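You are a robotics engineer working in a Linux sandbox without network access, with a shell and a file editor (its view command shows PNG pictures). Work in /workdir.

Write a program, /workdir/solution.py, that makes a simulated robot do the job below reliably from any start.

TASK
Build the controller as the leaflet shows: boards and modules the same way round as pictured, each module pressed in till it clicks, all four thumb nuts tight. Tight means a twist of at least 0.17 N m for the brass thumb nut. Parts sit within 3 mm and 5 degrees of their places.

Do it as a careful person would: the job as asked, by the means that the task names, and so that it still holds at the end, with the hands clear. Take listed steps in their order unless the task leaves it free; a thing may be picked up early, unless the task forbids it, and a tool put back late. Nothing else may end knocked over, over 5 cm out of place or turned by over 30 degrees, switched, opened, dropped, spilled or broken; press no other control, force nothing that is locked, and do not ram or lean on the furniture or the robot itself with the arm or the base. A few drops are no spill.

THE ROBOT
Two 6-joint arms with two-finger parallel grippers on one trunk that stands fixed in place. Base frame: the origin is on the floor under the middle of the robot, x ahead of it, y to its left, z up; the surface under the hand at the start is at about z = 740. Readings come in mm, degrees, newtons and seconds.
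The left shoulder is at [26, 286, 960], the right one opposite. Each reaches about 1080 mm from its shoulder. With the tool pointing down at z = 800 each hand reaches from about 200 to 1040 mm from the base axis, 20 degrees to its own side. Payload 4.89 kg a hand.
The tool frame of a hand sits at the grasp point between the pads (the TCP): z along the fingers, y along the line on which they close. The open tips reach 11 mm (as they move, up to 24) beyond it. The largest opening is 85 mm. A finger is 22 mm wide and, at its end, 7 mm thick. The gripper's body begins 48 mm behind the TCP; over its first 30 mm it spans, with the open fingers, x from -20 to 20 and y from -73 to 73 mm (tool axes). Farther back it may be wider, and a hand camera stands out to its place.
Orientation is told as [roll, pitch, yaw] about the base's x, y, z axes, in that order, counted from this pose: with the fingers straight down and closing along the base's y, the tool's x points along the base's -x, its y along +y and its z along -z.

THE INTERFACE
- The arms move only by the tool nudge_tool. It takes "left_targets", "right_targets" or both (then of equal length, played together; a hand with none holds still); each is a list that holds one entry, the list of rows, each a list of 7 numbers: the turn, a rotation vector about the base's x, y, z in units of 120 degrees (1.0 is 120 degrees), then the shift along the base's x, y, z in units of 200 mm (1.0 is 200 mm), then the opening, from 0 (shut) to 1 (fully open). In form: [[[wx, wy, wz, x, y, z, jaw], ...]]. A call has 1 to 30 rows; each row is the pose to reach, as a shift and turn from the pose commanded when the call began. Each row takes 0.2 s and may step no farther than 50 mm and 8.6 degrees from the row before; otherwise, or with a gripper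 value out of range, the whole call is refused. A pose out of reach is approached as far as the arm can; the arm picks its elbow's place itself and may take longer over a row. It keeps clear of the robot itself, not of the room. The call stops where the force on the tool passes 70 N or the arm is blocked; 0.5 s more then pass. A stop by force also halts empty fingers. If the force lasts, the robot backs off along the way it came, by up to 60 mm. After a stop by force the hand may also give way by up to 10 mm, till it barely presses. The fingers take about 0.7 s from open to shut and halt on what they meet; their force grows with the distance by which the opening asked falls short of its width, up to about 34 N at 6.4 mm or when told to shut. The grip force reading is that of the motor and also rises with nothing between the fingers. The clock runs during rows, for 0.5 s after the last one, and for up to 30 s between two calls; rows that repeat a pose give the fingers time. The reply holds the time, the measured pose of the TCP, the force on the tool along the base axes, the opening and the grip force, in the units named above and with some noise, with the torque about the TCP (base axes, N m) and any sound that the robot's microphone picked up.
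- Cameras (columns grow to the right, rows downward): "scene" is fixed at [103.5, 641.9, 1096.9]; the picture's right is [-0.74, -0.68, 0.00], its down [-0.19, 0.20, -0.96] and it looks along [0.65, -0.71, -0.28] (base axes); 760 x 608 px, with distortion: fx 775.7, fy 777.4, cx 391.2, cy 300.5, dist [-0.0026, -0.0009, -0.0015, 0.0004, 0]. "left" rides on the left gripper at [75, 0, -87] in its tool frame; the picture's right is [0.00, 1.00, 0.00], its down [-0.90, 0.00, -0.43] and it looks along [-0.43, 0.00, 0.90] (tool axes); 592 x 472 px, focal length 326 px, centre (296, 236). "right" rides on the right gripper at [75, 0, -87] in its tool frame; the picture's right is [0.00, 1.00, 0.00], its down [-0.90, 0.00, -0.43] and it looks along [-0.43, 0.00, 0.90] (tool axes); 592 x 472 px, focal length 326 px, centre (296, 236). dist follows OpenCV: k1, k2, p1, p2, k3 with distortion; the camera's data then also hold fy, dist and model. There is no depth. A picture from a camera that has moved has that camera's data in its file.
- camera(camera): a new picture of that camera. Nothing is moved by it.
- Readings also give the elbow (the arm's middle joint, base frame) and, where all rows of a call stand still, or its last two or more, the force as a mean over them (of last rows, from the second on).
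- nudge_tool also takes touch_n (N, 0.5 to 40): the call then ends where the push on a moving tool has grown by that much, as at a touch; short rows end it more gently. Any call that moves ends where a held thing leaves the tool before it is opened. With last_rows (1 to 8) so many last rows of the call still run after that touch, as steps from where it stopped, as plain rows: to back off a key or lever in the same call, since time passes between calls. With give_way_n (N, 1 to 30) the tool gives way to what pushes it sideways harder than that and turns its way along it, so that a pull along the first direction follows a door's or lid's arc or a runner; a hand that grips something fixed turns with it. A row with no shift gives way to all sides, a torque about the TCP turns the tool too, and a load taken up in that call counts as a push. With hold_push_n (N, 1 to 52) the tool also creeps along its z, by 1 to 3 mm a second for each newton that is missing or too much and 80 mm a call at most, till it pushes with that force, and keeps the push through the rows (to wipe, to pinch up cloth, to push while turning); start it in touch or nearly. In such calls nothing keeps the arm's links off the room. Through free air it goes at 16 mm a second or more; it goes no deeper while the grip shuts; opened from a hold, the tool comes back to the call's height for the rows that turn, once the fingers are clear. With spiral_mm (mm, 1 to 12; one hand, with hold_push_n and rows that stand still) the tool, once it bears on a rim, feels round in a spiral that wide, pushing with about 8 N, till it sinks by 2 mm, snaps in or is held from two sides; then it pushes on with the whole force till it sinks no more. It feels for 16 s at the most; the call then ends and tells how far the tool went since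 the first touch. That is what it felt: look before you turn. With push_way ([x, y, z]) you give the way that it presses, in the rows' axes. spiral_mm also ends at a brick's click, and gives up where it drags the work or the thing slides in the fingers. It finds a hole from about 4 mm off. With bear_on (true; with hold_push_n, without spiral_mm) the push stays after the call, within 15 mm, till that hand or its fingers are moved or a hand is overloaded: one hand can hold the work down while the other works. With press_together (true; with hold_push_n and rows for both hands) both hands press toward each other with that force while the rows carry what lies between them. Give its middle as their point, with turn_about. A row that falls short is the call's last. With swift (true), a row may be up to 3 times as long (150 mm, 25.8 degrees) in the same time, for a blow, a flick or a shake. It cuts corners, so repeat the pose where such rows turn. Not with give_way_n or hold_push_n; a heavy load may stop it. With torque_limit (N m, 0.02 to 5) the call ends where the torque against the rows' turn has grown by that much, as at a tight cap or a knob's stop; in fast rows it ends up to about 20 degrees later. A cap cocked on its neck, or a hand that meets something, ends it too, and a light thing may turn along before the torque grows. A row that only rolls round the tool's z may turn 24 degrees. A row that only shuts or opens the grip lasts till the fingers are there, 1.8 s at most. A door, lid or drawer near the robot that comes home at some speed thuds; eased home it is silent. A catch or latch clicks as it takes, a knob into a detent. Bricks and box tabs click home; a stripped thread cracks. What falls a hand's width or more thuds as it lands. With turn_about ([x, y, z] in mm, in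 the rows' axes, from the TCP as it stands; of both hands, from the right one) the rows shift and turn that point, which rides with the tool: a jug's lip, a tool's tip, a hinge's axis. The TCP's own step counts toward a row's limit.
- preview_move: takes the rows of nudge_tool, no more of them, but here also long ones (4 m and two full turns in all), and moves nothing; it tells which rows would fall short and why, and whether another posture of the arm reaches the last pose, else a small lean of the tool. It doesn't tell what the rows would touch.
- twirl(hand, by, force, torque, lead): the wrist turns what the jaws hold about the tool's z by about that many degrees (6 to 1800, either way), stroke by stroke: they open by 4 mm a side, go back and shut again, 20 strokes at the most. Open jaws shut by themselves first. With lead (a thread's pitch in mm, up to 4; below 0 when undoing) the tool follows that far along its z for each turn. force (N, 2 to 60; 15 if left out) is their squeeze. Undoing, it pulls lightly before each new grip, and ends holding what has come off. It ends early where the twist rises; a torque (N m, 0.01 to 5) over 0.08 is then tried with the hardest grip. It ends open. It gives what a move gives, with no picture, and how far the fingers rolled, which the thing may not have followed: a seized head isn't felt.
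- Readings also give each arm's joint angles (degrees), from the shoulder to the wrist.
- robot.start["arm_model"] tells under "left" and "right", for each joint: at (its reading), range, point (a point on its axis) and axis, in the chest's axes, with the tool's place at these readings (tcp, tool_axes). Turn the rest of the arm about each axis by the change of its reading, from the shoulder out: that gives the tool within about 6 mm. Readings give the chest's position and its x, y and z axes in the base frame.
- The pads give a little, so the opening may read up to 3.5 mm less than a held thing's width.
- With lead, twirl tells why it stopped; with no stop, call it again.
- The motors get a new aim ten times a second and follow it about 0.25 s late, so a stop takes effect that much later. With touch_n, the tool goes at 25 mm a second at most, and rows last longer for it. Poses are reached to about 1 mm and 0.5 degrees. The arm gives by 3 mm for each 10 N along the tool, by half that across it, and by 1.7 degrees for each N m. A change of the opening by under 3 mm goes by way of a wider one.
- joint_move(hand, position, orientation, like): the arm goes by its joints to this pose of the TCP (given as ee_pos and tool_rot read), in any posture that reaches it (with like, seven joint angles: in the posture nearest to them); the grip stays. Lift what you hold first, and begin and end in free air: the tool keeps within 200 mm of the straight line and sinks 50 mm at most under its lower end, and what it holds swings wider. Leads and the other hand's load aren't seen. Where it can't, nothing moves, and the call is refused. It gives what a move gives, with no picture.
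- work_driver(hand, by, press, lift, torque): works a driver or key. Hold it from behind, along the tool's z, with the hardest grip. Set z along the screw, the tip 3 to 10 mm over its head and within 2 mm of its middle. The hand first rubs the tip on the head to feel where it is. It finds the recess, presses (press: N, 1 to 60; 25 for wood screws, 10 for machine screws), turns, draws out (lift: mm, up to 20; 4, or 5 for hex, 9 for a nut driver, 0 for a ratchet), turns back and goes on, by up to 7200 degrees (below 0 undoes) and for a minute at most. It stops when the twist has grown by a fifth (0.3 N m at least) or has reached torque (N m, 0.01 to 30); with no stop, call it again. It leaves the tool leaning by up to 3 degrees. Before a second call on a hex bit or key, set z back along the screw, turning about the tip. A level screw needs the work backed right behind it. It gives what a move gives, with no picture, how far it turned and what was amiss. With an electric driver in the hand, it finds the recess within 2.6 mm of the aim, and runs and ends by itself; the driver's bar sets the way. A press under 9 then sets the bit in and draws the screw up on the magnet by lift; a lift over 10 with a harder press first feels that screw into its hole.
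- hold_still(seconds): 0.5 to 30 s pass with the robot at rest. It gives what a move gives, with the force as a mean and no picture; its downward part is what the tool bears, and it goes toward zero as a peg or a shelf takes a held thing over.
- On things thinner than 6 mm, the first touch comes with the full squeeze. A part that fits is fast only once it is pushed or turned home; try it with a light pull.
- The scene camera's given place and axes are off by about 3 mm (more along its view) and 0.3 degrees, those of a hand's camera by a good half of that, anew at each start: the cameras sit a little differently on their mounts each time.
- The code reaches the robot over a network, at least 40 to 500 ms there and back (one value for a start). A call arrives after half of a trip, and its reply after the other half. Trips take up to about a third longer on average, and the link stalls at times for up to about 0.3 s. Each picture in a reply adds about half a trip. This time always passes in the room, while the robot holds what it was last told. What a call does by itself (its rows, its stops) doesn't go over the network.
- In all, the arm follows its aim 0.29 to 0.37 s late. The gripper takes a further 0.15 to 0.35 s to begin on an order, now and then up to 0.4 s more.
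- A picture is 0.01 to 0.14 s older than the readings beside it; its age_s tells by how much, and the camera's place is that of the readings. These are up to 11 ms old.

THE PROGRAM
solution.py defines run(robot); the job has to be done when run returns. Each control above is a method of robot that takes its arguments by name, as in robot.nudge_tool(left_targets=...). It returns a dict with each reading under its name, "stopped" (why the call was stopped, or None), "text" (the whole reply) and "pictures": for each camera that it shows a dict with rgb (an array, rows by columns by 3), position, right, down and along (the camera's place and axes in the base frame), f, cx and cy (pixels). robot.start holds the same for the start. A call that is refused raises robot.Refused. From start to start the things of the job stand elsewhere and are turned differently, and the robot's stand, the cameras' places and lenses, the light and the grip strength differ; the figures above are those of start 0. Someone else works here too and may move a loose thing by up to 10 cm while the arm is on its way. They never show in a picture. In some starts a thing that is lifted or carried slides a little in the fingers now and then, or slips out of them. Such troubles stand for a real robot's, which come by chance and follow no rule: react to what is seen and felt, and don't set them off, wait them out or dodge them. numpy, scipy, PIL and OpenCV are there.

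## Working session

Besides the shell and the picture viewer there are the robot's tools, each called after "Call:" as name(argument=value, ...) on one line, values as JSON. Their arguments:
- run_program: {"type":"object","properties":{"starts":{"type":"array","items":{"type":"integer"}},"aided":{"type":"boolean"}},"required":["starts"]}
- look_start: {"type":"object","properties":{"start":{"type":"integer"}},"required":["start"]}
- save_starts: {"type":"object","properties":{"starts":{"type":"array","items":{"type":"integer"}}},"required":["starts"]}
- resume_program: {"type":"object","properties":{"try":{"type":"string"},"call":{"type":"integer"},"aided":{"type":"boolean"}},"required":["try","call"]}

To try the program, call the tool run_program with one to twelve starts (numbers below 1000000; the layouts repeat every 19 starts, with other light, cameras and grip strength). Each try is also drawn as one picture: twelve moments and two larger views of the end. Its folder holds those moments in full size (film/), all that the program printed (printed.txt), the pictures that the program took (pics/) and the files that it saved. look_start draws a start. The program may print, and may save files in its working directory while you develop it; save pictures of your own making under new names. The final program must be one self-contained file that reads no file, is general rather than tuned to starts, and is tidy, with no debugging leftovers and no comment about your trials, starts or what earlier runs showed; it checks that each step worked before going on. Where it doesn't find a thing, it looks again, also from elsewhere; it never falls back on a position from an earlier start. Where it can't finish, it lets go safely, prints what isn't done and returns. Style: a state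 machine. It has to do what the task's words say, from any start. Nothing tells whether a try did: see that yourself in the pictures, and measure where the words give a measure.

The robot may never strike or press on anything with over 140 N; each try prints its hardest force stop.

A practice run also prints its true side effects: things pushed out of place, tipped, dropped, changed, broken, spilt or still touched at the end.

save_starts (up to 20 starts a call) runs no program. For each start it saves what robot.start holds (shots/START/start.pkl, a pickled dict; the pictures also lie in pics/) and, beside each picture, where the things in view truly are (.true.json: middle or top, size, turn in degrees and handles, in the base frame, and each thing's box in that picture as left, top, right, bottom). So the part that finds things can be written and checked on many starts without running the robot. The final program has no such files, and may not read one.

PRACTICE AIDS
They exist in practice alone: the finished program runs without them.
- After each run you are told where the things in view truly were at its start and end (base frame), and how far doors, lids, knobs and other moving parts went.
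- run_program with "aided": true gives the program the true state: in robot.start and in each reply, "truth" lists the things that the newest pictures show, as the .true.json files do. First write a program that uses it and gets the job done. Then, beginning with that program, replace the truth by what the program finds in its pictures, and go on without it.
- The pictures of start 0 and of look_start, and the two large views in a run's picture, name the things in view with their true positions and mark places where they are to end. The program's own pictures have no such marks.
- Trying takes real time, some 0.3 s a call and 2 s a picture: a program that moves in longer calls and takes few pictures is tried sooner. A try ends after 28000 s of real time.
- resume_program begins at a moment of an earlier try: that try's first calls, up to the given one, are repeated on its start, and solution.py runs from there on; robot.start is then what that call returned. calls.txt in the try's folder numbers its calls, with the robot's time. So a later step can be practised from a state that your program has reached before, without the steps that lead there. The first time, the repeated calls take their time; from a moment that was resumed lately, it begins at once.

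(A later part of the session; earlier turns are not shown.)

```bash
cd /workdir && wc -l src/* && cat src/10_* src/20_*
```

```text
  180 src/10_geometry.py
  122 src/20_kit.py
  400 src/30_vision.py
  220 src/40_arm.py
  239 src/50_bench.py
  156 src/60_plan.py
  406 src/70_builder.py
 1723 total
import contextlib
import functools
import itertools

import cv2
import numpy as np
from scipy.spatial import ConvexHull
from scipy.spatial.transform import Rotation

# ---------------------------------------------------------------------------
# Geometry. Lengths are in mm, angles in degrees, poses are 4 x 4 matrices.
# ---------------------------------------------------------------------------

X, Y, Z = np.eye(3)


def unit(v):
    return v / np.maximum(np.linalg.norm(v, axis=-1, keepdims=True), 1e-9)


def wrap(angle, period=360.0):
    return (angle + period / 2) % period - period / 2


def turn(axis, degrees):
    return Rotation.from_rotvec(np.radians(degrees) * np.asarray(axis, float)).as_matrix()


def turn_vector(matrix):
    return np.degrees(Rotation.from_matrix(matrix).as_rotvec())


def turn_onto(a, b):
    """The shortest turn that takes direction a to direction b."""
    axis = np.cross(a, b)
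    angle = np.degrees(np.arctan2(np.linalg.norm(axis), a @ b))
    return turn(unit(axis) if np.linalg.norm(axis) > 1e-9 else X, angle)


def pose(position=(0, 0, 0), axes=np.eye(3)):
    result = np.eye(4)
    result[:3, :3], result[:3, 3] = axes, position
    return result


def inverse(frame):
    return np.linalg.inv(frame)


def apply(frame, points):
    return np.asarray(points, float) @ frame[:3, :3].T + frame[:3, 3]


def shifted(frame, shift):
    return pose(frame[:3, 3] + shift, frame[:3, :3])


def at_height(frame, z):
    return shifted(frame, Z * (z - frame[2, 3]))


def turned_about(frame, point, rotation):
    return pose(point + rotation @ (frame[:3, 3] - point), rotation @ frame[:3, :3])


def heading(frame):
    return np.degrees(np.arctan2(frame[1, 0], frame[0, 0]))


def tilt(frame):
    return np.degrees(np.arccos(np.clip(frame[2, 2], -1, 1)))


def gap(a, b):
    """The distance and the angle between two poses."""
    return (np.linalg.norm(a[:3, 3] - b[:3, 3]),
            np.linalg.norm(turn_vector(a[:3, :3] @ b[:3, :3].T)))


class Prism:
    """A convex outline drawn up along z, of one paint."""

    def __init__(self, paint, outline, low, high):
        self.paint, self.outline, self.low, self.high = paint, np.array(outline, float), low, high
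        self.corners = np.array([[*xy, z] for z in (low, high) for xy in self.outline])

    def top_points(self, spacing):
        """Points spread over the top of a box."""
        if len(self.outline) != 4:
            return np.zeros((0, 3))
        lines = [np.arange(low, high, spacing) for low, high in zip(self.outline.min(0), self.outline.max(0))]
        return np.stack(np.meshgrid(*lines, self.high), -1).reshape(-1, 3)


def box(paint, width, depth, low, high, x=0.0, y=0.0):
    corners = np.array([[-1, -1], [1, -1], [1, 1], [-1, 1]]) * [width / 2, depth / 2]
    return Prism(paint, corners + [x, y], low, high)


def rod(paint, diameter, low, high, x=0.0, y=0.0, sides=16):
    angles = (np.arange(sides) + 0.5) * 2 * np.pi / sides
    return Prism(paint, np.c_[np.cos(angles), np.sin(angles)] * diameter / 2 + [x, y], low, high)


class Shape:
    """A rigid body made of prisms. It can be hit by rays and tells which edges an eye sees."""

    def __init__(self, *prisms, spacing=1.5, margin=0.0):
        self.prisms = prisms
        self.corners = np.vstack([prism.corners for prism in prisms])
        self.middle = (self.corners.min(0) + self.corners.max(0)) / 2
        self.size = np.ptp(self.corners, axis=0)
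        self.radius = np.linalg.norm(self.size) / 2
        self.large = self.radius > 50
        normals, offsets, paints, samples, self.faces_of_prisms = [], [], [], [], []
        for prism in prisms:
            sides, face = len(prism.outline), len(normals)
            foot, top = prism.corners[:sides], prism.corners[sides:]
            walls = unit(np.cross(np.roll(foot, -1, 0) - foot, Z))
            self.faces_of_prisms.append(face + np.arange(sides + 2))
            normals += [*walls, -Z, Z]
            offsets += [*(walls * foot).sum(1), -prism.low, prism.high]
            paints += [PAINTS.index(prism.paint)] * (sides + 2)
            for i in range(sides):
                j = (i + 1) % sides
                edges = [(top[i], top[j], sides + 1, False)]
                if prism.high - prism.low > 0.5:
                    edges += [(foot[i], foot[j], sides, False), (foot[j], top[j], j, sides > 6)]
                for a, b, other, smooth in edges:
                    count = max(1, int(np.linalg.norm(b - a) / spacing))
                    samples += [(a + (b - a) * (k + 0.5) / count, unit(b - a),
                                 (face + i, face + other), smooth) for k in range(count)]
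        self.normals, self.offsets = np.array(normals), np.array(offsets)
        self.paints = np.array(paints + [-1])
        self.points, self.ways, self.faces, self.smooth = map(np.array, zip(*samples))
        cloud = np.vstack([self.points, *[prism.top_points(2 * spacing) for prism in prisms]])
        cloud += margin * np.sign(cloud - self.middle)
        self.cloud = cloud[np.unique(cloud // 2.5, axis=0, return_index=True)[1]]

    def rests(self):
        """The directions that point up when the body rests on a floor, the steadiest first."""
        planes = ConvexHull(self.corners).equations
        centre = np.average([prism.corners.mean(0) for prism in self.prisms], 0,
                            [np.ptp(prism.corners, axis=0).prod() for prism in self.prisms])
        heights, ups = -planes @ np.r_[centre, 1], []
        for index in np.argsort(heights):
            up = -planes[index, :3]
            stands = (planes @ np.r_[centre - heights[index] * up, 1]).max() < 0.05
            if stands and all(up @ other < np.cos(np.radians(8)) for other in ups):
                ups.append(up)
        return np.array(ups)

    def cast(self, eye, rays):
        """For each ray, the multiple of it at which the body is met, and the face (-1: none)."""
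        heights = self.offsets - self.normals @ eye + 1e-9
        nearness = (self.normals / heights[:, None]).astype(np.float32) @ rays.T.astype(np.float32)
        nearest, face = np.zeros(len(rays), np.float32), np.full(len(rays), -1)
        for faces in self.faces_of_prisms:
            front, back = faces[heights[faces] < 0], faces[heights[faces] > 0]
            entry = nearness[front].min(0, initial=1e6)
            met = np.flatnonzero(entry > np.maximum(nearness[back].max(0), nearest))
            if len(met) and len(front):
                nearest[met], face[met] = entry[met], front[nearness[front[None], met[:, None]].argmin(1)]
        return 1 / nearest.clip(1e-9).astype(float), face

    def edges(self, eye):
        """Indices of the edge points seen from the eye, and the paints on their two sides."""
        facing = (self.normals @ eye > self.offsets)[self.faces]
        index = np.flatnonzero(np.where(self.smooth, facing[:, 0] != facing[:, 1], facing.any(1)))
        rays = self.points[index] - eye
        length = np.linalg.norm(rays, axis=1, keepdims=True)
        aside = unit(np.cross(rays, self.ways[index])) * length * 0.004
        depth, face = (v.reshape(3, -1) for v in self.cast(eye, np.vstack([rays, rays - aside, rays + aside])))
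        paints = self.paints[face[1:]].T
        flat = (self.normals[face[1]] * self.normals[face[2]]).sum(1) > 0.9
        seen = ((1 - depth[0]) * length[:, 0] < 0.3) & ~(flat & (paints[:, 0] == paints[:, 1]))
        return index[seen], paints[seen]


# ---------------------------------------------------------------------------
# The kit. Every part is drawn as it sits in the finished controller: x to the
# right, y away from the FRONT label, z up, the origin under its foot.
# ---------------------------------------------------------------------------

PAINTS = ('red', 'blue', 'green', 'purple', 'yellow', 'orange', 'black', 'metal', 'grey', 'gold', 'silver', 'wood',
          'solder')

STUDS = ((-72, 42), (72, 42), (72, -42), (-72, -42))
LEAFLET_SLOPE = 60.0
STUD_TIP = 71.0
POWER_DECK = 15.0
LOGIC_DECK = 63.0
BOARD = 2.0
SOCKET_FLOOR = 3.8
SOCKET_RIM = 10.5


def circuit_board(paint, *fittings):
    rings = [rod('gold', 13.3, BOARD, BOARD + 0.1, x, y) for x, y in STUDS]
    return Shape(box(paint, 160, 100, 0, BOARD), *rings, *fittings, spacing=3)


def socket(paint, width, depth, x, y):
    return box(paint, width, depth, BOARD, SOCKET_RIM, x, y)


def tray_frame(width, depth, x, y):
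    return box('black', width, depth, 4, 9.5, x, y), box('grey', width - 9, depth - 9, 9.5, 9.6, x, y)


SHAPES = {
    'leaflet': Shape(
        box('metal', 422, 305, -0.4, 0, y=152.5), box('blue', 88, 56, 0, 0.1, 126, 45),
        rod('blue', 50, 0, 0.1, -26, 55, sides=8), spacing=6, margin=4),
    'tray': Shape(
        box('grey', 222, 250, 3.6, 4),
        *[box('grey', 4, 250, 4, 8.5, x=x) for x in (-109, 109)],
        *[box('grey', 222, 4, 4, 8.5, y=y) for y in (-123, 123)],
        *[rod('grey', 4, 4, 19, x, 90, sides=4) for x in (-78, -26, 26, 78)],
        *tray_frame(26, 18, -78, 30), *tray_frame(24, 32, -26, 30), *tray_frame(32, 24, 26, 30),
        *tray_frame(28, 24, 78, 30), *tray_frame(32, 14, -78, -30), *tray_frame(26, 18, -26, -30),
        *tray_frame(22, 44, 26, -30), *tray_frame(32, 24, 78, -30), spacing=5),
    'base': Shape(
        box('grey', 183, 127, 6.6, 7), box('yellow', 100, 8, 7, 7.1, y=-59.4),
        *[rod('yellow', 9.8, 7, POWER_DECK, x, y, sides=10) for x, y in STUDS],
        *[rod('metal', 4.9, POWER_DECK, STUD_TIP, x, y, sides=8) for x, y in STUDS], spacing=3),
    'power board': circuit_board(
        'green', box('black', 21.6, 33.8, BOARD, 31.5), box('blue', 29.5, 9.6, BOARD, 14.4, y=-44),
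        socket('black', 25.8, 17.8, -42, 21), socket('black', 25.8, 17.8, -42, -21),
        socket('metal', 21.9, 17.9, 43, 19), socket('black', 25.7, 7.8, 43, -23),
        *[rod(paint, 8.6, low, high, x, 40, sides=10) for x in (-8, 6)
          for paint, low, high in (('black', BOARD, 15.6), ('metal', 15.6, 15.7))]),
    'logic board': circuit_board(
        'blue', box('metal', 23.3, 21.1, BOARD, 23), box('black', 30.2, 9, BOARD, 14.5, y=-44.7),
        socket('metal', 15.9, 37.8, -39, 0), socket('black', 17.7, 25.9, 39, 0),
        socket('green', 19.7, 11.9, -19, 38), socket('green', 19.7, 11.9, 19, 38),
        box('metal', 29, 6.5, 5, 12, y=-52.5)),
    'driver': Shape(
        box('black', 21.5, 13.5, 0, 7), box('black', 26, 18, 7, 9), box('red', 32.2, 24.1, 9, 10.6),
        box('metal', 18, 18, 10.6, 25.1, x=3.3), box('blue', 6.4, 6.5, 10.6, 16, x=-11)),
    'fuse': Shape(
        box('metal', 21.5, 3.2, 0, 7.2), box('yellow', 27.6, 8.2, 7.2, 24), box('yellow', 28.9, 8.9, 24, 27.7)),
    'relay': Shape(
        box('black', 17.5, 13.5, 0, 7), box('black', 27.8, 20.9, 7, 9.8), box('blue', 27.7, 20.7, 9.8, 33.6),
        box('orange', 5.3, 8.9, 33.6, 35.6, x=9.8)),
    'spacer': Shape(
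        rod('red', 12.7, 0, 46, sides=6), rod('black', 5.9, 46, 46.1, sides=10),
        rod('black', 5.9, -0.1, 0, sides=10)),
    'nut': Shape(
        rod('yellow', 12, 0, 3, sides=8), rod('yellow', 23.5, 3, 12.7, sides=28),
        rod('black', 6.1, 12.7, 12.8, sides=10)),
    'radio': Shape(
        box('black', 13.6, 21.5, 0, 7), box('purple', 17.6, 26, 7, 15), box('purple', 22, 34, 15, 16.6, y=2),
        box('metal', 13.9, 13.9, 16.6, 19.6, y=-6)),
    'processor': Shape(
        box('black', 11.5, 33.6, 0, 7), box('black', 17.8, 42, 7, 15.2), box('black', 19, 46.1, 15.2, 16.8),
        box('silver', 8.3, 8, 16.8, 20.6, y=-20.4), box('silver', 4.1, 4.1, 16.8, 18.8, y=13),
        *[box('solder', 1.6, 37, 16.8, 16.9, x=x) for x in (-7.8, 7.8)]),
    'plug': Shape(
        box('green', 15.5, 7.6, 0, 7), box('green', 20.9, 12.8, 7, 22.5),
        *[box('orange', 3, 3.8, 22.5, 24.6, x, -3.3) for x in (-7.5, -2.5, 2.5, 7.5)],
        *[rod('black', 3.5, 22.5, 22.6, x, 2.7, sides=8) for x in (-7.5, -2.5, 2.5, 7.5)]),
}
FIXTURES = ('leaflet', 'base', 'tray')
KEY_PAINTS = {'leaflet': 'blue', 'base': 'yellow', 'tray': 'grey', 'power board': 'green', 'logic board': 'blue',
              'radio': 'purple', 'plug': 'green', 'driver': 'red', 'spacer': 'red', 'relay': 'blue',
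              'fuse': 'yellow', 'nut': 'yellow', 'processor': 'black'}
# Where the fuse's print has ink, but would have none if it were turned end for end.
FUSE_INK = np.array([[3.6, -0.7], [3.6, 0.7], [1.0, 0.9], [-2.2, -0.55], [-3.5, -2.4], [-1.0, -2.4]])
# The turn about z after which a part is the same again.
REPEATS = {'spacer': 60, 'nut': 15}

# Ways to hold an upright part, the best first: the axis along which the jaws close,
# the width that they meet, and the point between the fingertips.
GRIPS = {
    'power board': ((X, 22, (0, 0, 14)), (Y, 34, (0, 0, 17))),
    'logic board': ((X, 24, (0, 0, 8)), (Y, 22, (0, 0, 9))),
    'driver': ((Y, 18, (2, 0, 14)), (X, 18, (3.3, 0, 18))),
    'fuse': ((Y, 8.9, (0, 0, 14)), (X, 28.9, (0, 0, 14))),
    'relay': ((Y, 21, (0, 0, 18)), (X, 28, (0, 0, 18))),
    'spacer': ((Y, 12, (0, 0, 28)),),
    'nut': ((X, 24, (0, 0, 4)), (X, 24, (0, 0, 7))),
    'radio': ((X, 22, (0, 0, 10.5)), (Y, 34, (0, 2, 10.5))),
    'processor': ((X, 19, (0, 0, 10.5)),),
    'plug': (*[(Y, 12.8, (x, 0, 12)) for x in (4, -4)], (X, 20.9, (0, 0, 12))),
}

# The leaflet's steps: the part, what it goes on, and where it sits on that.
STEPS = (
    ('power board', 'base', (0, 0, POWER_DECK)),
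    *[('driver', 'power board', (-42, y, SOCKET_FLOOR)) for y in (21, -21)],
    ('fuse', 'power board', (43, -23, SOCKET_FLOOR)),
    ('relay', 'power board', (43, 19, SOCKET_FLOOR)),
    *[('spacer', 'base', (*stud, POWER_DECK + BOARD)) for stud in STUDS],
    ('logic board', 'base', (0, 0, LOGIC_DECK)),
    *[('nut', 'base', (*stud, LOGIC_DECK + BOARD)) for stud in STUDS],
    ('radio', 'logic board', (39, 0, SOCKET_FLOOR)),
    ('processor', 'logic board', (-39, 0, SOCKET_FLOOR)),
    *[('plug', 'logic board', (x, 38, SOCKET_FLOOR)) for x in (-19, 19)],
)
```

```bash
cd /workdir && cat src/40_* src/50_*
```

```text
# ---------------------------------------------------------------------------
# The arms
# ---------------------------------------------------------------------------

TOOL_DOWN = np.diag([-1.0, 1.0, -1.0])
CAMERA_PLACE = np.array([75.0, 0.0, -87.0])
CAMERA_AXES = np.array([[0.0, 1.0, 0.0], [-0.903, 0.0, -0.43], [-0.43, 0.0, 0.903]]).T
WIDE_OPEN = 85.0
MAX_ROWS = 30
WRIST_LIMIT = 166.0
# How far the arm gives for each newton that it presses down with.
ARM_GIVE = 0.48


class Trouble(Exception):
    """A step did not go as planned."""


class NoWay(Trouble):
    """An arm cannot get to where it is wanted."""


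def tool_axes(yaw, pitch=0.0):
    """A pitch above 0 lifts the fingers toward the camera's side, so that the camera looks steeper."""
    return turn(Z, yaw) @ turn(Y, pitch) @ TOOL_DOWN


def tip_reach(opening):
    """How far the fingertips stand beyond the TCP; the fingers swing on links."""
    return np.sqrt(57.15 ** 2 - (opening / 2 - 5.3) ** 2) - 32.4


def hand_boxes(opening):
    """The hand as boxes (low and high corner) in the tool frame, the fingers first."""
    half, tip = opening / 2, tip_reach(opening)
    boxes = []
    for x, inner, outer, back, front in ((11, half, half + 7, tip - 38, tip),
                                         (9, half, half + 13, tip - 38, tip - 6),
                                         (15, half - 4, half + 32, tip - 52, tip - 37),
                                         (20, min(half, 22) - 4, 74, -80, tip - 52)):
        boxes += [((-x, inner, back), (x, outer, front)), ((-x, -outer, back), (x, -inner, front))]
    boxes += [((-56, -43, -200), (39, 43, -80)), ((35, -16, -120), (99, 16, -81))]
    return np.array(boxes, float)


def hand_in_view(tool, opening):
    """What the camera sees of its own hand."""
    half, tip = opening / 2, tip_reach(opening)
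    prisms = [box('black', width, outer - inner, back, front, y=side * (inner + outer) / 2)
              for width, inner, outer, back, front in ((22, half, half + 7, tip - 38, tip),
                                                       (15, half, half + 13, tip - 38, tip - 8),
                                                       (28, half - 1, half + 26, tip - 52, tip - 38),
                                                       (38, 0.6 * half + 2, 74, -75, tip - 52))
              for side in (-1, 1)]
    return Thing('hand', tool, Shape(*prisms, box('black', 36, 80, -80, -55), spacing=200))


def box_corners(boxes):
    return np.concatenate([boxes[:, ends, [0, 1, 2]] for ends in itertools.product((0, 1), repeat=3)])


def box_distance(boxes, points):
    """The least distance from the boxes to any of the points, up to 30."""
    points = points[((points > boxes[:, 0].min(0) - 30) & (points < boxes[:, 1].max(0) + 30)).all(1)].T
    outside = np.maximum(boxes[:, 0, :, None] - points, points - boxes[:, 1, :, None]).clip(0)
    return np.sqrt((outside ** 2).sum(1).min(initial=900))


def backed_off(tool, distance):
    return shifted(tool, -distance * tool[:3, 2])


class Arm:
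    """One arm: its reach, its moves, its readings and its camera."""

    def __init__(self, robot, side):
        self.robot, self.side = robot, side
        self.reply = robot.start
        self.aim = self.tool
        self.jaw = min(self.opening, WIDE_OPEN)
        self.mount_error = np.eye(4)
        self.clicked = False
        self.load, self.hold = None, None
        model = robot.start['arm_model'][side]
        point, axis = np.array(model['point']), np.array(model['axis'])
        self.shoulder = point[0] + robot.start['chest position']
        self.upper_arm = np.linalg.norm(np.cross(point[3] - point[1], axis[1]))
        self.forearm = np.linalg.norm(point[4] - point[3])
        self.wrist_aside = (point[5] - point[0]) @ axis[1]
        self.wrist_ahead = abs((point[6] - point[5]) @ axis[5])
        self.hand_length = abs((model['tcp'] - point[5]) @ axis[6])

    def reading(self, name):
        return np.array(self.reply[f'{self.side}_{name}'], float)

    @property
    def tool(self):
        turned = Rotation.from_euler('xyz', self.reading('tool_rot'), degrees=True).as_matrix()
        return pose(self.reading('ee_pos'), turned @ TOOL_DOWN)

    @property
    def opening(self):
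        return float(self.reading('gripper_width'))

    @property
    def force(self):
        return self.reading('mean force' if f'{self.side}_mean force' in self.reply else 'ft_force')

    def posture(self, tool):
        """The elbow and wrist joints and the last joint's angle for a pose; None if out of reach."""
        along = tool[:3, 2]
        wrist = tool[:3, 3] - self.hand_length * along - self.shoulder
        radius = np.hypot(*wrist[:2])
        if radius < 270:
            return None
        bearing = np.arctan2(wrist[1], wrist[0]) - np.arcsin(self.wrist_aside / radius)
        lateral = np.array([-np.sin(bearing), np.cos(bearing), 0])
        outward = unit(np.cross(along, lateral))
        middle = wrist - self.wrist_ahead * outward
        inner = middle - self.wrist_aside * lateral
        span = np.linalg.norm(inner)
        if not 170 < span < self.upper_arm + self.forearm - 9 or abs(along @ lateral) > 0.9:
            return None
        forward = (span ** 2 + self.upper_arm ** 2 - self.forearm ** 2) / (2 * span)
        elbow = unit(inner) * forward + unit(np.cross(inner, lateral)) * np.sqrt(self.upper_arm ** 2 - forward ** 2)
        roll = np.degrees(np.arctan2(tool[:3, 1] @ outward, -tool[:3, 0] @ outward))
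        return np.array([elbow, inner, middle, wrist]) + self.shoulder, roll

    def line(self, start, end, step=48.0):
        """Poses from one to the other, rolling the way round that the wrist allows."""
        swing = turn_onto(start[:3, 2], end[:3, 2])
        roll = turn_vector((swing @ start[:3, :3]).T @ end[:3, :3])[2]
        postures = self.posture(start), self.posture(end)
        if None not in postures:
            roll += 360 * round((postures[1][1] - postures[0][1] - roll) / 360)
        swing, shift = turn_vector(swing), end[:3, 3] - start[:3, 3]
        count = int(max(np.linalg.norm(shift) / step, np.hypot(np.linalg.norm(swing), roll) / 8.3)) + 1
        return [pose(start[:3, 3] + shift * k, turn(swing, k) @ start[:3, :3] @ turn(Z, roll * k))
                for k in np.arange(1, count + 1) / count]

    def path(self, frames):
        return [frame for leg in zip(frames, frames[1:]) if max(gap(*leg)) > 0.1 for frame in self.line(*leg)]

    def play(self, steps, **options):
        """Run (pose, opening) steps. Tells whether they were ended early by one of the options."""
        for first in range(0, len(steps), MAX_ROWS):
            batch = steps[first:first + MAX_ROWS]
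            rows = [np.r_[turn_vector(frame[:3, :3] @ self.aim[:3, :3].T) / 120,
                          (frame[:3, 3] - self.aim[:3, 3]) / 200,
                          np.clip(opening / WIDE_OPEN, 0, 1)].tolist() for frame, opening in batch]
            self.reply = self.robot.nudge_tool(**{f'{self.side}_targets': [rows]}, **options)
            self.aim, self.jaw = batch[-1]
            heard = str(self.reply.get('heard'))
            if 'snap' in heard or 'pop' in heard:
                self.clicked = heard.rfind('snap') > heard.rfind('pop')
            reason = self.reply['stopped'] or ('out of reach' if 'out of reach' in self.reply['text'] else '')
            if reason or 'hold_push_n' in options:
                self.aim = self.tool
            if reason and (not options or 'left the tool' in reason):
                raise Trouble(reason)
            if reason:
                return True
        return False

    def move(self, target, opening=None, step=48.0, dwell=0, **options):
        """Go to the pose in a straight line."""
        frames = self.line(self.aim, target, step) + [target] * dwell
        return self.play([(frame, self.jaw if opening is None else opening) for frame in frames], **options)

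    def push(self, force):
        """Aim lower, by no more than the arm gives, till it presses down with that force."""
        for _ in range(6):
            missing = force - self.force[2]
            if missing < 2.5:
                break
            self.move(shifted(self.aim, -Z * ARM_GIVE * missing), step=2, dwell=2)

    def is_held_back(self):
        """Whether what the hand holds resists a light pull."""
        level = self.tool[2, 3]
        for rise in (2, 4):
            self.move(at_height(self.aim, level + rise), step=1.5, dwell=4)
            resists = self.force[2] < -1.5
            if resists:
                break
        self.move(at_height(self.aim, level), step=1.5, dwell=1)
        return resists

    def feel_for_hole(self, force):
        self.move(at_height(self.aim, self.tool[2, 3]))
        self.play([(self.aim, self.jaw)] * 2, hold_push_n=force, spiral_mm=3)

    def set_jaws(self, opening):
        self.play([(self.aim, opening)])

    def holds(self, width):
        return self.opening > width - 5

    def twirl(self, **options):
        self.reply = self.robot.twirl(hand=self.side, **options)
        self.aim, self.jaw = self.tool, self.opening
        return self.reply

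    def settle(self, target):
        """Go to the pose and make up for what the arm misses it by."""
        self.move(target, dwell=1)
        for _ in range(4):
            distance, angle = gap(self.tool, target)
            if distance < 0.4 and angle < 0.2:
                break
            self.move(pose(self.aim[:3, 3] + 0.8 * (target - self.tool)[:3, 3],
                           turn(turn_vector(target[:3, :3] @ self.tool[:3, :3].T), 0.8) @ self.aim[:3, :3]), dwell=1)

    def look(self):
        if self.load:
            self.load.pose = self.tool @ self.hold
        picture = self.robot.camera(camera=self.side)['pictures'][self.side]
        return View(picture, hand_in_view(self.tool, self.opening), self.mount_error)


# ---------------------------------------------------------------------------
# The bench: what lies where, and where an arm can go without touching it
# ---------------------------------------------------------------------------

TABLE_HEIGHT = 740.0
TRUNK_FRONT = 220.0
# Kinds that share a key paint are told apart in one search. The large things go first.
SEARCH_GROUPS = (('leaflet',), ('base',), ('tray',), ('power board',), ('logic board',), ('radio',), ('plug',),
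                 ('driver', 'spacer'), ('relay',), ('fuse', 'nut'), ('processor',))
MAP_CELL = 3
# The room left to the walls ahead, on the left and on the right. The side wall has a sill.
TOWARD_WALLS = np.array([X, Y, -Y]).T
HAND_TO_WALL = np.array([12, 12, 72])
JOINT_TO_WALL = 58


class Bench:

    def __init__(self, arms):
        self.arms, self.things, self.fitted = arms, [], []
        self.table = TABLE_HEIGHT
        self.walls = np.array([np.inf, np.inf, np.inf])
        self.bare = np.zeros((0, 3))
        self.failed_picks = []

    def all(self, kind):
        return [thing for thing in self.things if thing.kind == kind]

    def loose(self, kind):
        return [thing for thing in self.all(kind) if thing not in self.fitted]

    def besides(self, *left_out):
        return [thing for thing in self.things if thing not in left_out]

    def forget(self, thing):
        self.things = self.besides(thing)

    def lacking(self, kind):
        return max(1, sum(step[0] == kind for step in STEPS)) - len(self.all(kind))

    def search(self, views, kinds=tuple(SHAPES)):
        """Look in the views for those of the kinds that are not all known."""
        for group in SEARCH_GROUPS:
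            if any(self.lacking(kind) > 0 for kind in group if kind in kinds):
                wanted = {kind: self.lacking(kind) for kind in group}
                self.things += find(wanted, views, self.things, self.table, self.on_table)

    def on_table(self, point):
        return point[0] > TRUNK_FRONT and (point @ TOWARD_WALLS < self.walls).all()

    def update(self, views, kinds=()):
        """Forget the loose parts that are no longer where they were, and look for them and for these kinds."""
        kinds = list(kinds)
        for thing in self.besides(*self.fitted, *[arm.load for arm in self.arms]):
            if thing.kind not in FIXTURES:
                match = Match(thing, views[-2:], self.besides(thing))
                if match.looks > 0.6 and match.paints < 0.3 and match.edges < 0.55:
                    self.forget(thing)
                    kinds.append(thing.kind)
        self.search(views, kinds)

    def measure(self, part, views):
        """Tell anew what lies at a part's place, and how. Gives that part, or None if it is gone."""
        self.forget(part)
        self.update(views, [part.kind])
        anew = [thing for thing in self.loose(part.kind) if np.linalg.norm(thing.middle - part.middle) < 15]
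        if anew:
            part = anew[0]
        else:
            fit(part, views, LOOSE, self.things)
            self.things.append(part)
        steady(part, views, self.besides(part), self.table)
        if Match(part, views[-1:], self.besides(part)).confirms:
            return part
        self.forget(part)
        self.search(views[-1:], [part.kind])
        return None

    def locate(self, support, views, arm):
        """Follow the controller by its top board, then measure the support itself. Gives the support's move."""
        before, top = support.pose, [thing for thing in self.fitted if thing.shape.large][-1]
        seen, match = self.refitted(top, views)
        if match.looks > 0.05 and match.edges < 0.5:
            views = [self.look_at(arm, top.middle + 60 * way, 330) for way in (X, -X)]
            found = find({top.kind: 1}, views, self.besides(*self.fitted), top.pose[2, 3], self.on_table)
            if not found:
                raise Trouble('the controller is not to be seen')
            seen.pose = at_height(pose(found[0].pose[:3, 3], turn(Z, heading(found[0].pose))), top.pose[2, 3])
            fit(seen, views, STANDING, self.besides(*self.fitted), WIDE_SEARCH)
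        if match.looks > 0.05:
            move = seen.pose @ inverse(top.pose)
            for thing in self.fitted:
                thing.pose = move @ thing.pose
        if support is not top:
            seen, match = self.refitted(support, views)
            if match.looks > 0.05 and match.edges > 0.65 and gap(seen.pose, support.pose)[0] < 2.5:
                support.pose = seen.pose
        return support.pose @ inverse(before)

    def refitted(self, thing, views, slack=STANDING):
        """A copy of the thing fitted to the views, and how well the last of them bears it out."""
        seen, others = Thing(thing.kind, thing.pose), self.besides(thing)
        fit(seen, views, slack, others)
        return seen, Match(seen, views[-1:], others)

    def map_table(self, views):
        """Find where the wood grain shows: it ends at the walls, and parts can be set down on it."""
        cells = np.mgrid[200:1400:MAP_CELL, -900:900:MAP_CELL, 0:1][..., 0].transpose(1, 2, 0) + Z * self.table
        seen, grained = np.zeros((2, *cells.shape[:2]))
        for view in views:
            pixels = view.project(cells).astype(np.float32)
            open_view = view.free & ~view.silhouette([(thing, thing.shape.prisms[0]) for thing in self.things], 4)
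            shown, wood, light = (cv2.remap(np.float32(image), pixels, None, cv2.INTER_LINEAR) for image in (
                open_view, view.paints[..., PAINTS.index('wood')], np.log(view.rgb.mean(2).clip(0.05))))
            grain = np.abs(cv2.GaussianBlur(light, (0, 0), 1) - cv2.GaussianBlur(light, (0, 0), 2)) > 0.004
            seen += shown
            grained += shown * wood * (cv2.blur(np.float32(grain), (11, 11)) > 0.5)
        share = grained / seen.clip(1)
        evidence = share - 0.5 * seen.clip(0, 1)
        ahead, across = evidence.sum(1), evidence.sum(0)
        self.walls = np.array([cells[ahead.cumsum().argmax(), 0, 0], cells[0, across.cumsum().argmax(), 1],
                               -cells[0, ::-1][across[::-1].cumsum().argmax(), 1]])
        if across.cumsum().max() - across.sum() < 500:
            self.walls[1] = np.inf
        bare = cv2.erode(np.uint8(cv2.blur(share, (5, 5)) > 0.4), np.ones((27, 27)), borderValue=0) > 0
        self.bare = cells[::10, ::10][bare[::10, ::10]]

    def cloud(self, *left_out):
        return np.vstack([np.zeros((0, 3))] + [apply(thing.pose, thing.shape.cloud) for thing in self.besides(*left_out)])

    def clearance(self, arm, tool, boxes, cloud):
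        """How far the hand stays from the cloud; below 0 if the arm cannot or must not be there."""
        posture = arm.posture(tool)
        if posture is None or abs(posture[1]) > WRIST_LIMIT:
            return -1.0
        joints, corners = posture[0][1:], apply(tool, box_corners(boxes))
        low = joints[:, 2:] < self.table + 255
        if ((corners @ TOWARD_WALLS + HAND_TO_WALL > self.walls).any()
                or (joints @ TOWARD_WALLS + JOINT_TO_WALL + low * HAND_TO_WALL > self.walls).any()
                or joints[:, 2].min() < self.table + 90 or corners[:, 2].min() < self.table + 0.7
                or corners[:, 0].min() < TRUNK_FRONT - 50 or self.elbow_room(arm, tool, joints) < 0):
            return -1.0
        tall = cloud[cloud[:, 2] > joints[:, 2].min() - 70]
        if np.linalg.norm(tall[:, None] - joints, axis=2).min(initial=np.inf) < 70:
            return -1.0
        return box_distance(boxes, apply(inverse(tool), cloud))

    def elbow_room(self, arm, tool, joints):
        """How much farther than it must the arm stays from where the other hand waits."""
        other = next(other for other in self.arms if other is not arm)
        return np.linalg.norm((np.r_[joints, [tool[:3, 3]]] - self.parking(other)[:3, 3])[:, :2], axis=1).min() - 180

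    def bulk(self, arm, opening):
        """The hand and its load as boxes in the tool frame."""
        if not arm.load:
            return hand_boxes(opening)
        corners = apply(arm.hold, arm.load.shape.corners)
        return np.r_[hand_boxes(arm.opening), [[corners.min(0), corners.max(0)]]]

    def route(self, arm, goal, opening):
        """The way up from the arm's pose and the way down to the goal, with a low, free crossing between."""
        boxes, cloud = self.bulk(arm, max(opening, arm.opening)), self.cloud(arm.load)
        hanging = -min((box_corners(boxes) @ frame[2, :3]).min() for frame in (arm.aim, goal))

        def is_free(frames, least, bulk):
            return all(self.clearance(arm, frame, bulk, cloud) >= least
                       for leg in zip(frames, frames[1:]) for frame in arm.line(*leg, step=15)[::-1])

        def ways_up(end, level, bulk):
            least = np.clip(0.7 * self.clearance(arm, end, bulk, cloud), -1, 12)
            inward = -unit(end[:3, 3] * [1, 1, 0]) * ramp(end[0, 3], 400, 700)
            for pull in (0, 50, 120, 220):
                top = at_height(shifted(end, pull * inward), max(end[2, 3], level))
                ways = [end, top], [end, backed_off(end, 30), top], [end, shifted(end, 0.6 * pull * inward), top]
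                if self.clearance(arm, top, boxes, cloud) >= 5:
                    yield from [way for way in ways if is_free(way, least, bulk)][:1]

        for least, height in itertools.product((12, 5), (70, 90, 112, 160)):
            level = self.table + height + hanging
            for out, back in itertools.product(ways_up(arm.aim, level, self.bulk(arm, arm.opening)),
                                               ways_up(goal, level, self.bulk(arm, opening))):
                if is_free([out[-1], back[-1]], least, boxes):
                    return out, back[::-1]
        return None

    def viewpoints(self, arm, point, distance, like=None, unlike=None):
        """Poses from which the camera sees the point, those turned like one pose first.

        With unlike, a camera's place, they see it from another side than that camera.
        """
        like = arm.aim if like is None else like
        boxes, cloud, ranked = self.bulk(arm, WIDE_OPEN), self.cloud(arm.load), []
        spots = ((0, -0.2), (0, -0.45), (-0.4, -0.25), (0.4, -0.25), (-0.65, -0.2), (0.65, -0.2), (0, 0.05))
        if arm.load:
            load = Thing(arm.load.kind, arm.hold)
            spots = [spot for spot in spots if not load.hides(
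                CAMERA_PLACE, CAMERA_PLACE + 300 * (np.r_[spot, 1] + 0.12 * np.array([X, Y, -X, -Y])) @ CAMERA_AXES.T).any()]
        for yaw, pitch, spot, stretch in itertools.product(range(-180, 180, 30), (0, 15, -20), spots, (1, 1.3)):
            axes = tool_axes(heading(like @ pose(axes=TOOL_DOWN)) + yaw, pitch)
            sight = axes @ CAMERA_AXES @ unit(np.r_[spot, 1])
            tool = pose(point - sight * distance * stretch - axes @ CAMERA_PLACE, axes)
            cost = gap(tool, like)[1] + 50 * np.hypot(spot[0], spot[1] + 0.2) + 200 * stretch + 80 * sight[2]
            if unlike is not None:
                cost += 4 * max(0, 35 - np.degrees(np.arccos(np.clip(sight @ unit(point - unlike), -1, 1))))
            ranked.append((cost, tool))
        for _, tool in sorted(ranked, key=lambda entry: entry[0]):
            hidden = any(leaflet.hides(apply(tool, CAMERA_PLACE), point[None]) for leaflet in self.all('leaflet'))
            if not hidden and self.clearance(arm, tool, boxes, cloud) > 18:
                yield tool

    def go(self, arm, goal, opening=WIDE_OPEN):
        """Move to the goal. Empty jaws take their new opening on the way across."""
        opening = arm.jaw if arm.load else opening
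        route = self.route(arm, goal, opening)
        if route is None:
            raise NoWay(f'there is no free way for the {arm.side} arm')
        up, down = route
        arm.play([(frame, arm.jaw) for frame in arm.path(up)]
                 + [(frame, opening) for frame in arm.path(up[-1:] + down) + [goal]])

    def look_at(self, arm, point, distance, opening=WIDE_OPEN, **wishes):
        for tool in itertools.islice(self.viewpoints(arm, point, distance, **wishes), 0, 12, 3):
            with contextlib.suppress(NoWay):
                self.go(arm, tool, opening)
                return arm.look()
        raise NoWay(f'the {arm.side} arm has no place to look from')

    def nearest_arm(self, point):
        return min(self.arms, key=lambda arm: np.linalg.norm(arm.shoulder + 70 * Y - point))

    def parking(self, arm):
        return pose(arm.shoulder * [1, 0.8, 1] + [320, 0, 90], TOOL_DOWN)

    def make_way_for(self, arm):
        for other in self.arms:
            if other is not arm and gap(other.aim, self.parking(other))[0] > 10:
                self.go(other, self.parking(other), 30)
```

```bash
cd /workdir && cat src/60_*
```

```text
# ---------------------------------------------------------------------------
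# Planning how a part gets from where it lies to where it belongs
# ---------------------------------------------------------------------------

HOVER = 38.0
RELEASE_PLAY = 6.0
# A nut is set on with the wrist wound back, so that the first stroke takes the thread.
NUT_START_ROLL = -140.0


class Plan:
    """How an arm takes a part from its start to a goal. The grasp is the tool's pose in the part's frame."""

    def __init__(self, cost, arm, part, start, goal, grasp, width, opening, final):
        self.cost, self.arm, self.part, self.start, self.goal, self.final = cost, arm, part, start, goal, final
        self.grasp, self.width, self.opening = grasp, width, opening
        self.pick = start @ grasp
        self.hover = backed_off(self.pick, 2 * HOVER if part.shape.large else HOVER)

    def turn_back(self):
        self.goal, self.final = self.start, False


def repeats(kind):
    """The moves after which a part is the same again."""
    return [pose(axes=turn(Z, angle)) for angle in range(0, 360, max(30, REPEATS.get(kind, 360)))]


def readings_of(part):
    """The poses that a part may equally be said to have. A lying spacer has no top end."""
    poses = [part.pose]
    if part.kind == 'spacer' and tilt(part.pose) > 45:
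        poses.append(turned_about(part.pose, part.middle, turn(part.pose[:3, 0], 180)))
    return [where @ repeat for where in poses for repeat in repeats(part.kind)]


def grasps(grips, pitches):
    """Tool poses in the frame of an upright part, as (cost, pose, width)."""
    for (rank, (axis, width, tips)), flip, pitch in itertools.product(enumerate(grips), (0, 180), pitches):
        axes = tool_axes(90 * axis[0] + flip, pitch)
        yield 2.0 * rank, pose(tips + 6 * Z + axes[:, 2] * (6 - tip_reach(width)), axes), width


def pad_contact(points, shift, depth):
    """How many points each pad meets at least with its tip there, and where along y the two pads halt."""
    outside = np.maximum(np.abs(points[:, 0] - shift) - 11, points[:, 2] - depth)
    near, covered = points[outside < 1, 1], points[outside < -0.5, 1]
    ends = near.min(initial=0), near.max(initial=0)
    return min((np.abs(covered - end) < 0.8).sum() for end in ends), ends


def turning_grasps(part, ups):
    """Grasps that cover the most of a part's sides and keep off the table, whichever of these directions is up."""
    shape, ups = part.shape, np.array(ups)
    narrowest = shape.size * (0.97 if part.kind in REPEATS else 0.75)
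    for axis, flip, pitch in itertools.product((X, Y), (0, 180), range(-180, 180, 9)):
        axes = tool_axes(90 * axis[0] + flip, pitch)
        aside, across, along = (ups @ axes).T
        if along.max() > -0.5 or np.abs(across).max() > 0.3:
            continue
        points, shifts = (shape.points - shape.middle) @ axes, np.arange(-20, 20, 0.5)
        floors = (((shape.corners - shape.middle) @ ups.T).min(0) + 1.5
                  + 11 * np.abs(aside) + (axis @ shape.size / 2 + 14) * np.abs(across))
        depths = ((floors - shifts[:, None] * aside) / along).min(1).clip(None, points[:, 2].min() + 28)
        shift, depth = max(zip(shifts, depths), key=lambda tip: pad_contact(points, *tip)[0] + 0.3 * tip[1])
        count, (low, high) = pad_contact(points, shift, depth)
        if count >= 3 and high - low > axis @ narrowest:
            place = shape.middle + axes @ [shift, (low + high) / 2, depth - tip_reach(high - low)]
            yield 20 / np.sqrt(count), pose(place, axes), high - low


def awkwardness(bench, arm, tool, width, opening, cloud, roll=0.0):
    """What it costs to have the hand there with the jaws between these openings; infinite if it cannot be."""
    boxes = np.r_[hand_boxes(width)[:2], hand_boxes(opening)]
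    fingers = bench.clearance(arm, tool, boxes, cloud)
    if fingers < 1 or bench.clearance(arm, backed_off(tool, HOVER + 10), boxes, cloud) < 1:
        return np.inf
    body = min(box_distance(boxes[-4:], apply(inverse(tool), cloud)),
               apply(tool, box_corners(boxes[-4:]))[:, 2].min() - bench.table)
    joints, winding = arm.posture(tool)
    if body < 8 or bench.elbow_room(arm, tool, joints[1:]) < 20:
        return np.inf
    return 12 / fingers + 40 / body + ((winding - roll) / (40 if roll else 110)) ** 2


def plans(bench, part, starts, options, goals, final=False):
    """The ways to take a part from one of its starts to one of the goals, those with the easiest pick first."""
    cloud, picks = bench.cloud(part), []
    roll = NUT_START_ROLL if final and part.kind == 'nut' else 0.0
    for (cost, grasp, width), arm in itertools.product(options, bench.arms):
        ways = [(cost + awkwardness(bench, arm, start @ grasp, width, width + play, cloud) + 30 / play
                 + np.dot(gap(start @ grasp, arm.aim), (1 / 250, 1 / 80))
                 + 6 * sum(max(gap(start @ grasp, tool)) < 8 for tool in bench.failed_picks),
                 arm, start, grasp, width, width + play) for start in starts for play in (14, 7)]
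        picks.append(min(ways, key=lambda way: way[0]))
    for (cost, arm, start, grasp, width, opening), goal in itertools.product(
            sorted(picks, key=lambda pick: pick[0]), goals):
        if cost < np.inf:
            cost += awkwardness(bench, arm, goal @ grasp, width, width + RELEASE_PLAY, cloud, roll)
        if cost < np.inf and arm.posture(at_height(goal @ grasp, bench.table + 150)):
            yield Plan(cost, arm, part, start, goal, grasp, width, opening, final)


def spare_places(bench, part, up):
    """Poses on the bare table between the arms, with that direction of the part pointing up."""
    cloud = bench.cloud(part)[::4, :2]
    spots = [spot for spot in bench.bare if np.linalg.norm(cloud - spot[:2], axis=1).min() > 45 + part.shape.radius]
    between = np.mean([bench.parking(arm)[:3, 3] for arm in bench.arms], axis=0) + 120 * X
    height = bench.table - (part.shape.corners @ up).min()
    return [at_height(pose(spot, turn(Z, yaw) @ turn_onto(up, Z)), height) for yaw in range(0, 360, 30)
            for spot in sorted(spots, key=lambda spot: np.linalg.norm(spot - between))[:9:4]]


def turnings(bench, part, ups):
    """Ways to set the part down on the bare table with one of these directions up."""
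    for up in ups:
        places = spare_places(bench, part, up)
        for start in readings_of(part):
            options = turning_grasps(part, (start[2, :3], up))
            yield from itertools.islice(plans(bench, part, [start], options, places), 50)


def choices(bench, part, seat):
    """Lists of plans, each worse than the one before: straight to the seat, then by way of the table."""
    grips, starts, leaning = GRIPS[part.kind], readings_of(part), tilt(part.pose)
    seats = [seat @ repeat for repeat in repeats(part.kind)]
    upright, small = leaning < (40 if part.shape.large else 8), not part.shape.large
    yield upright and plans(bench, part, starts, grasps(grips, (0,)), seats, True)
    yield upright and part.kind != 'nut' and plans(bench, part, starts, grasps(grips, (-18, 18)), seats, True)
    yield leaning < 45 and plans(bench, part, starts, grasps(grips, (0, -18, 18, -36, 36)), spare_places(bench, part, Z))
    yield small and turnings(bench, part, [Z])
    yield small and turnings(bench, part, [up for up in (X, -X, Y, -Y) if np.max(part.shape.rests @ up) > 0.94])
    yield small and turnings(bench, part, [part.nearest_rest])


def leads_on(bench, plan, seat, rank):
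    """Whether the part, once at the plan's goal, has a choice of a better rank."""
    part, before = plan.part, plan.part.pose
    part.pose = plan.goal
    better = any(any(options or ()) for options in itertools.islice(choices(bench, part, seat), rank))
    part.pose = before
    return better


def best_plan(bench, parts, seat):
    """The easiest way to bring one of the parts to the seat, or else to a better place on the table."""
    for rank, options in enumerate(zip(*[choices(bench, part, seat) for part in parts])):
        found = [plan for some in options for plan in itertools.islice(some or (), 150)]
        while found:
            best = min(found, key=lambda plan: plan.cost)
            if best.final or leads_on(bench, best, seat, rank):
                return best
            found = [plan for plan in found if plan.goal is not best.goal]
    return None
```

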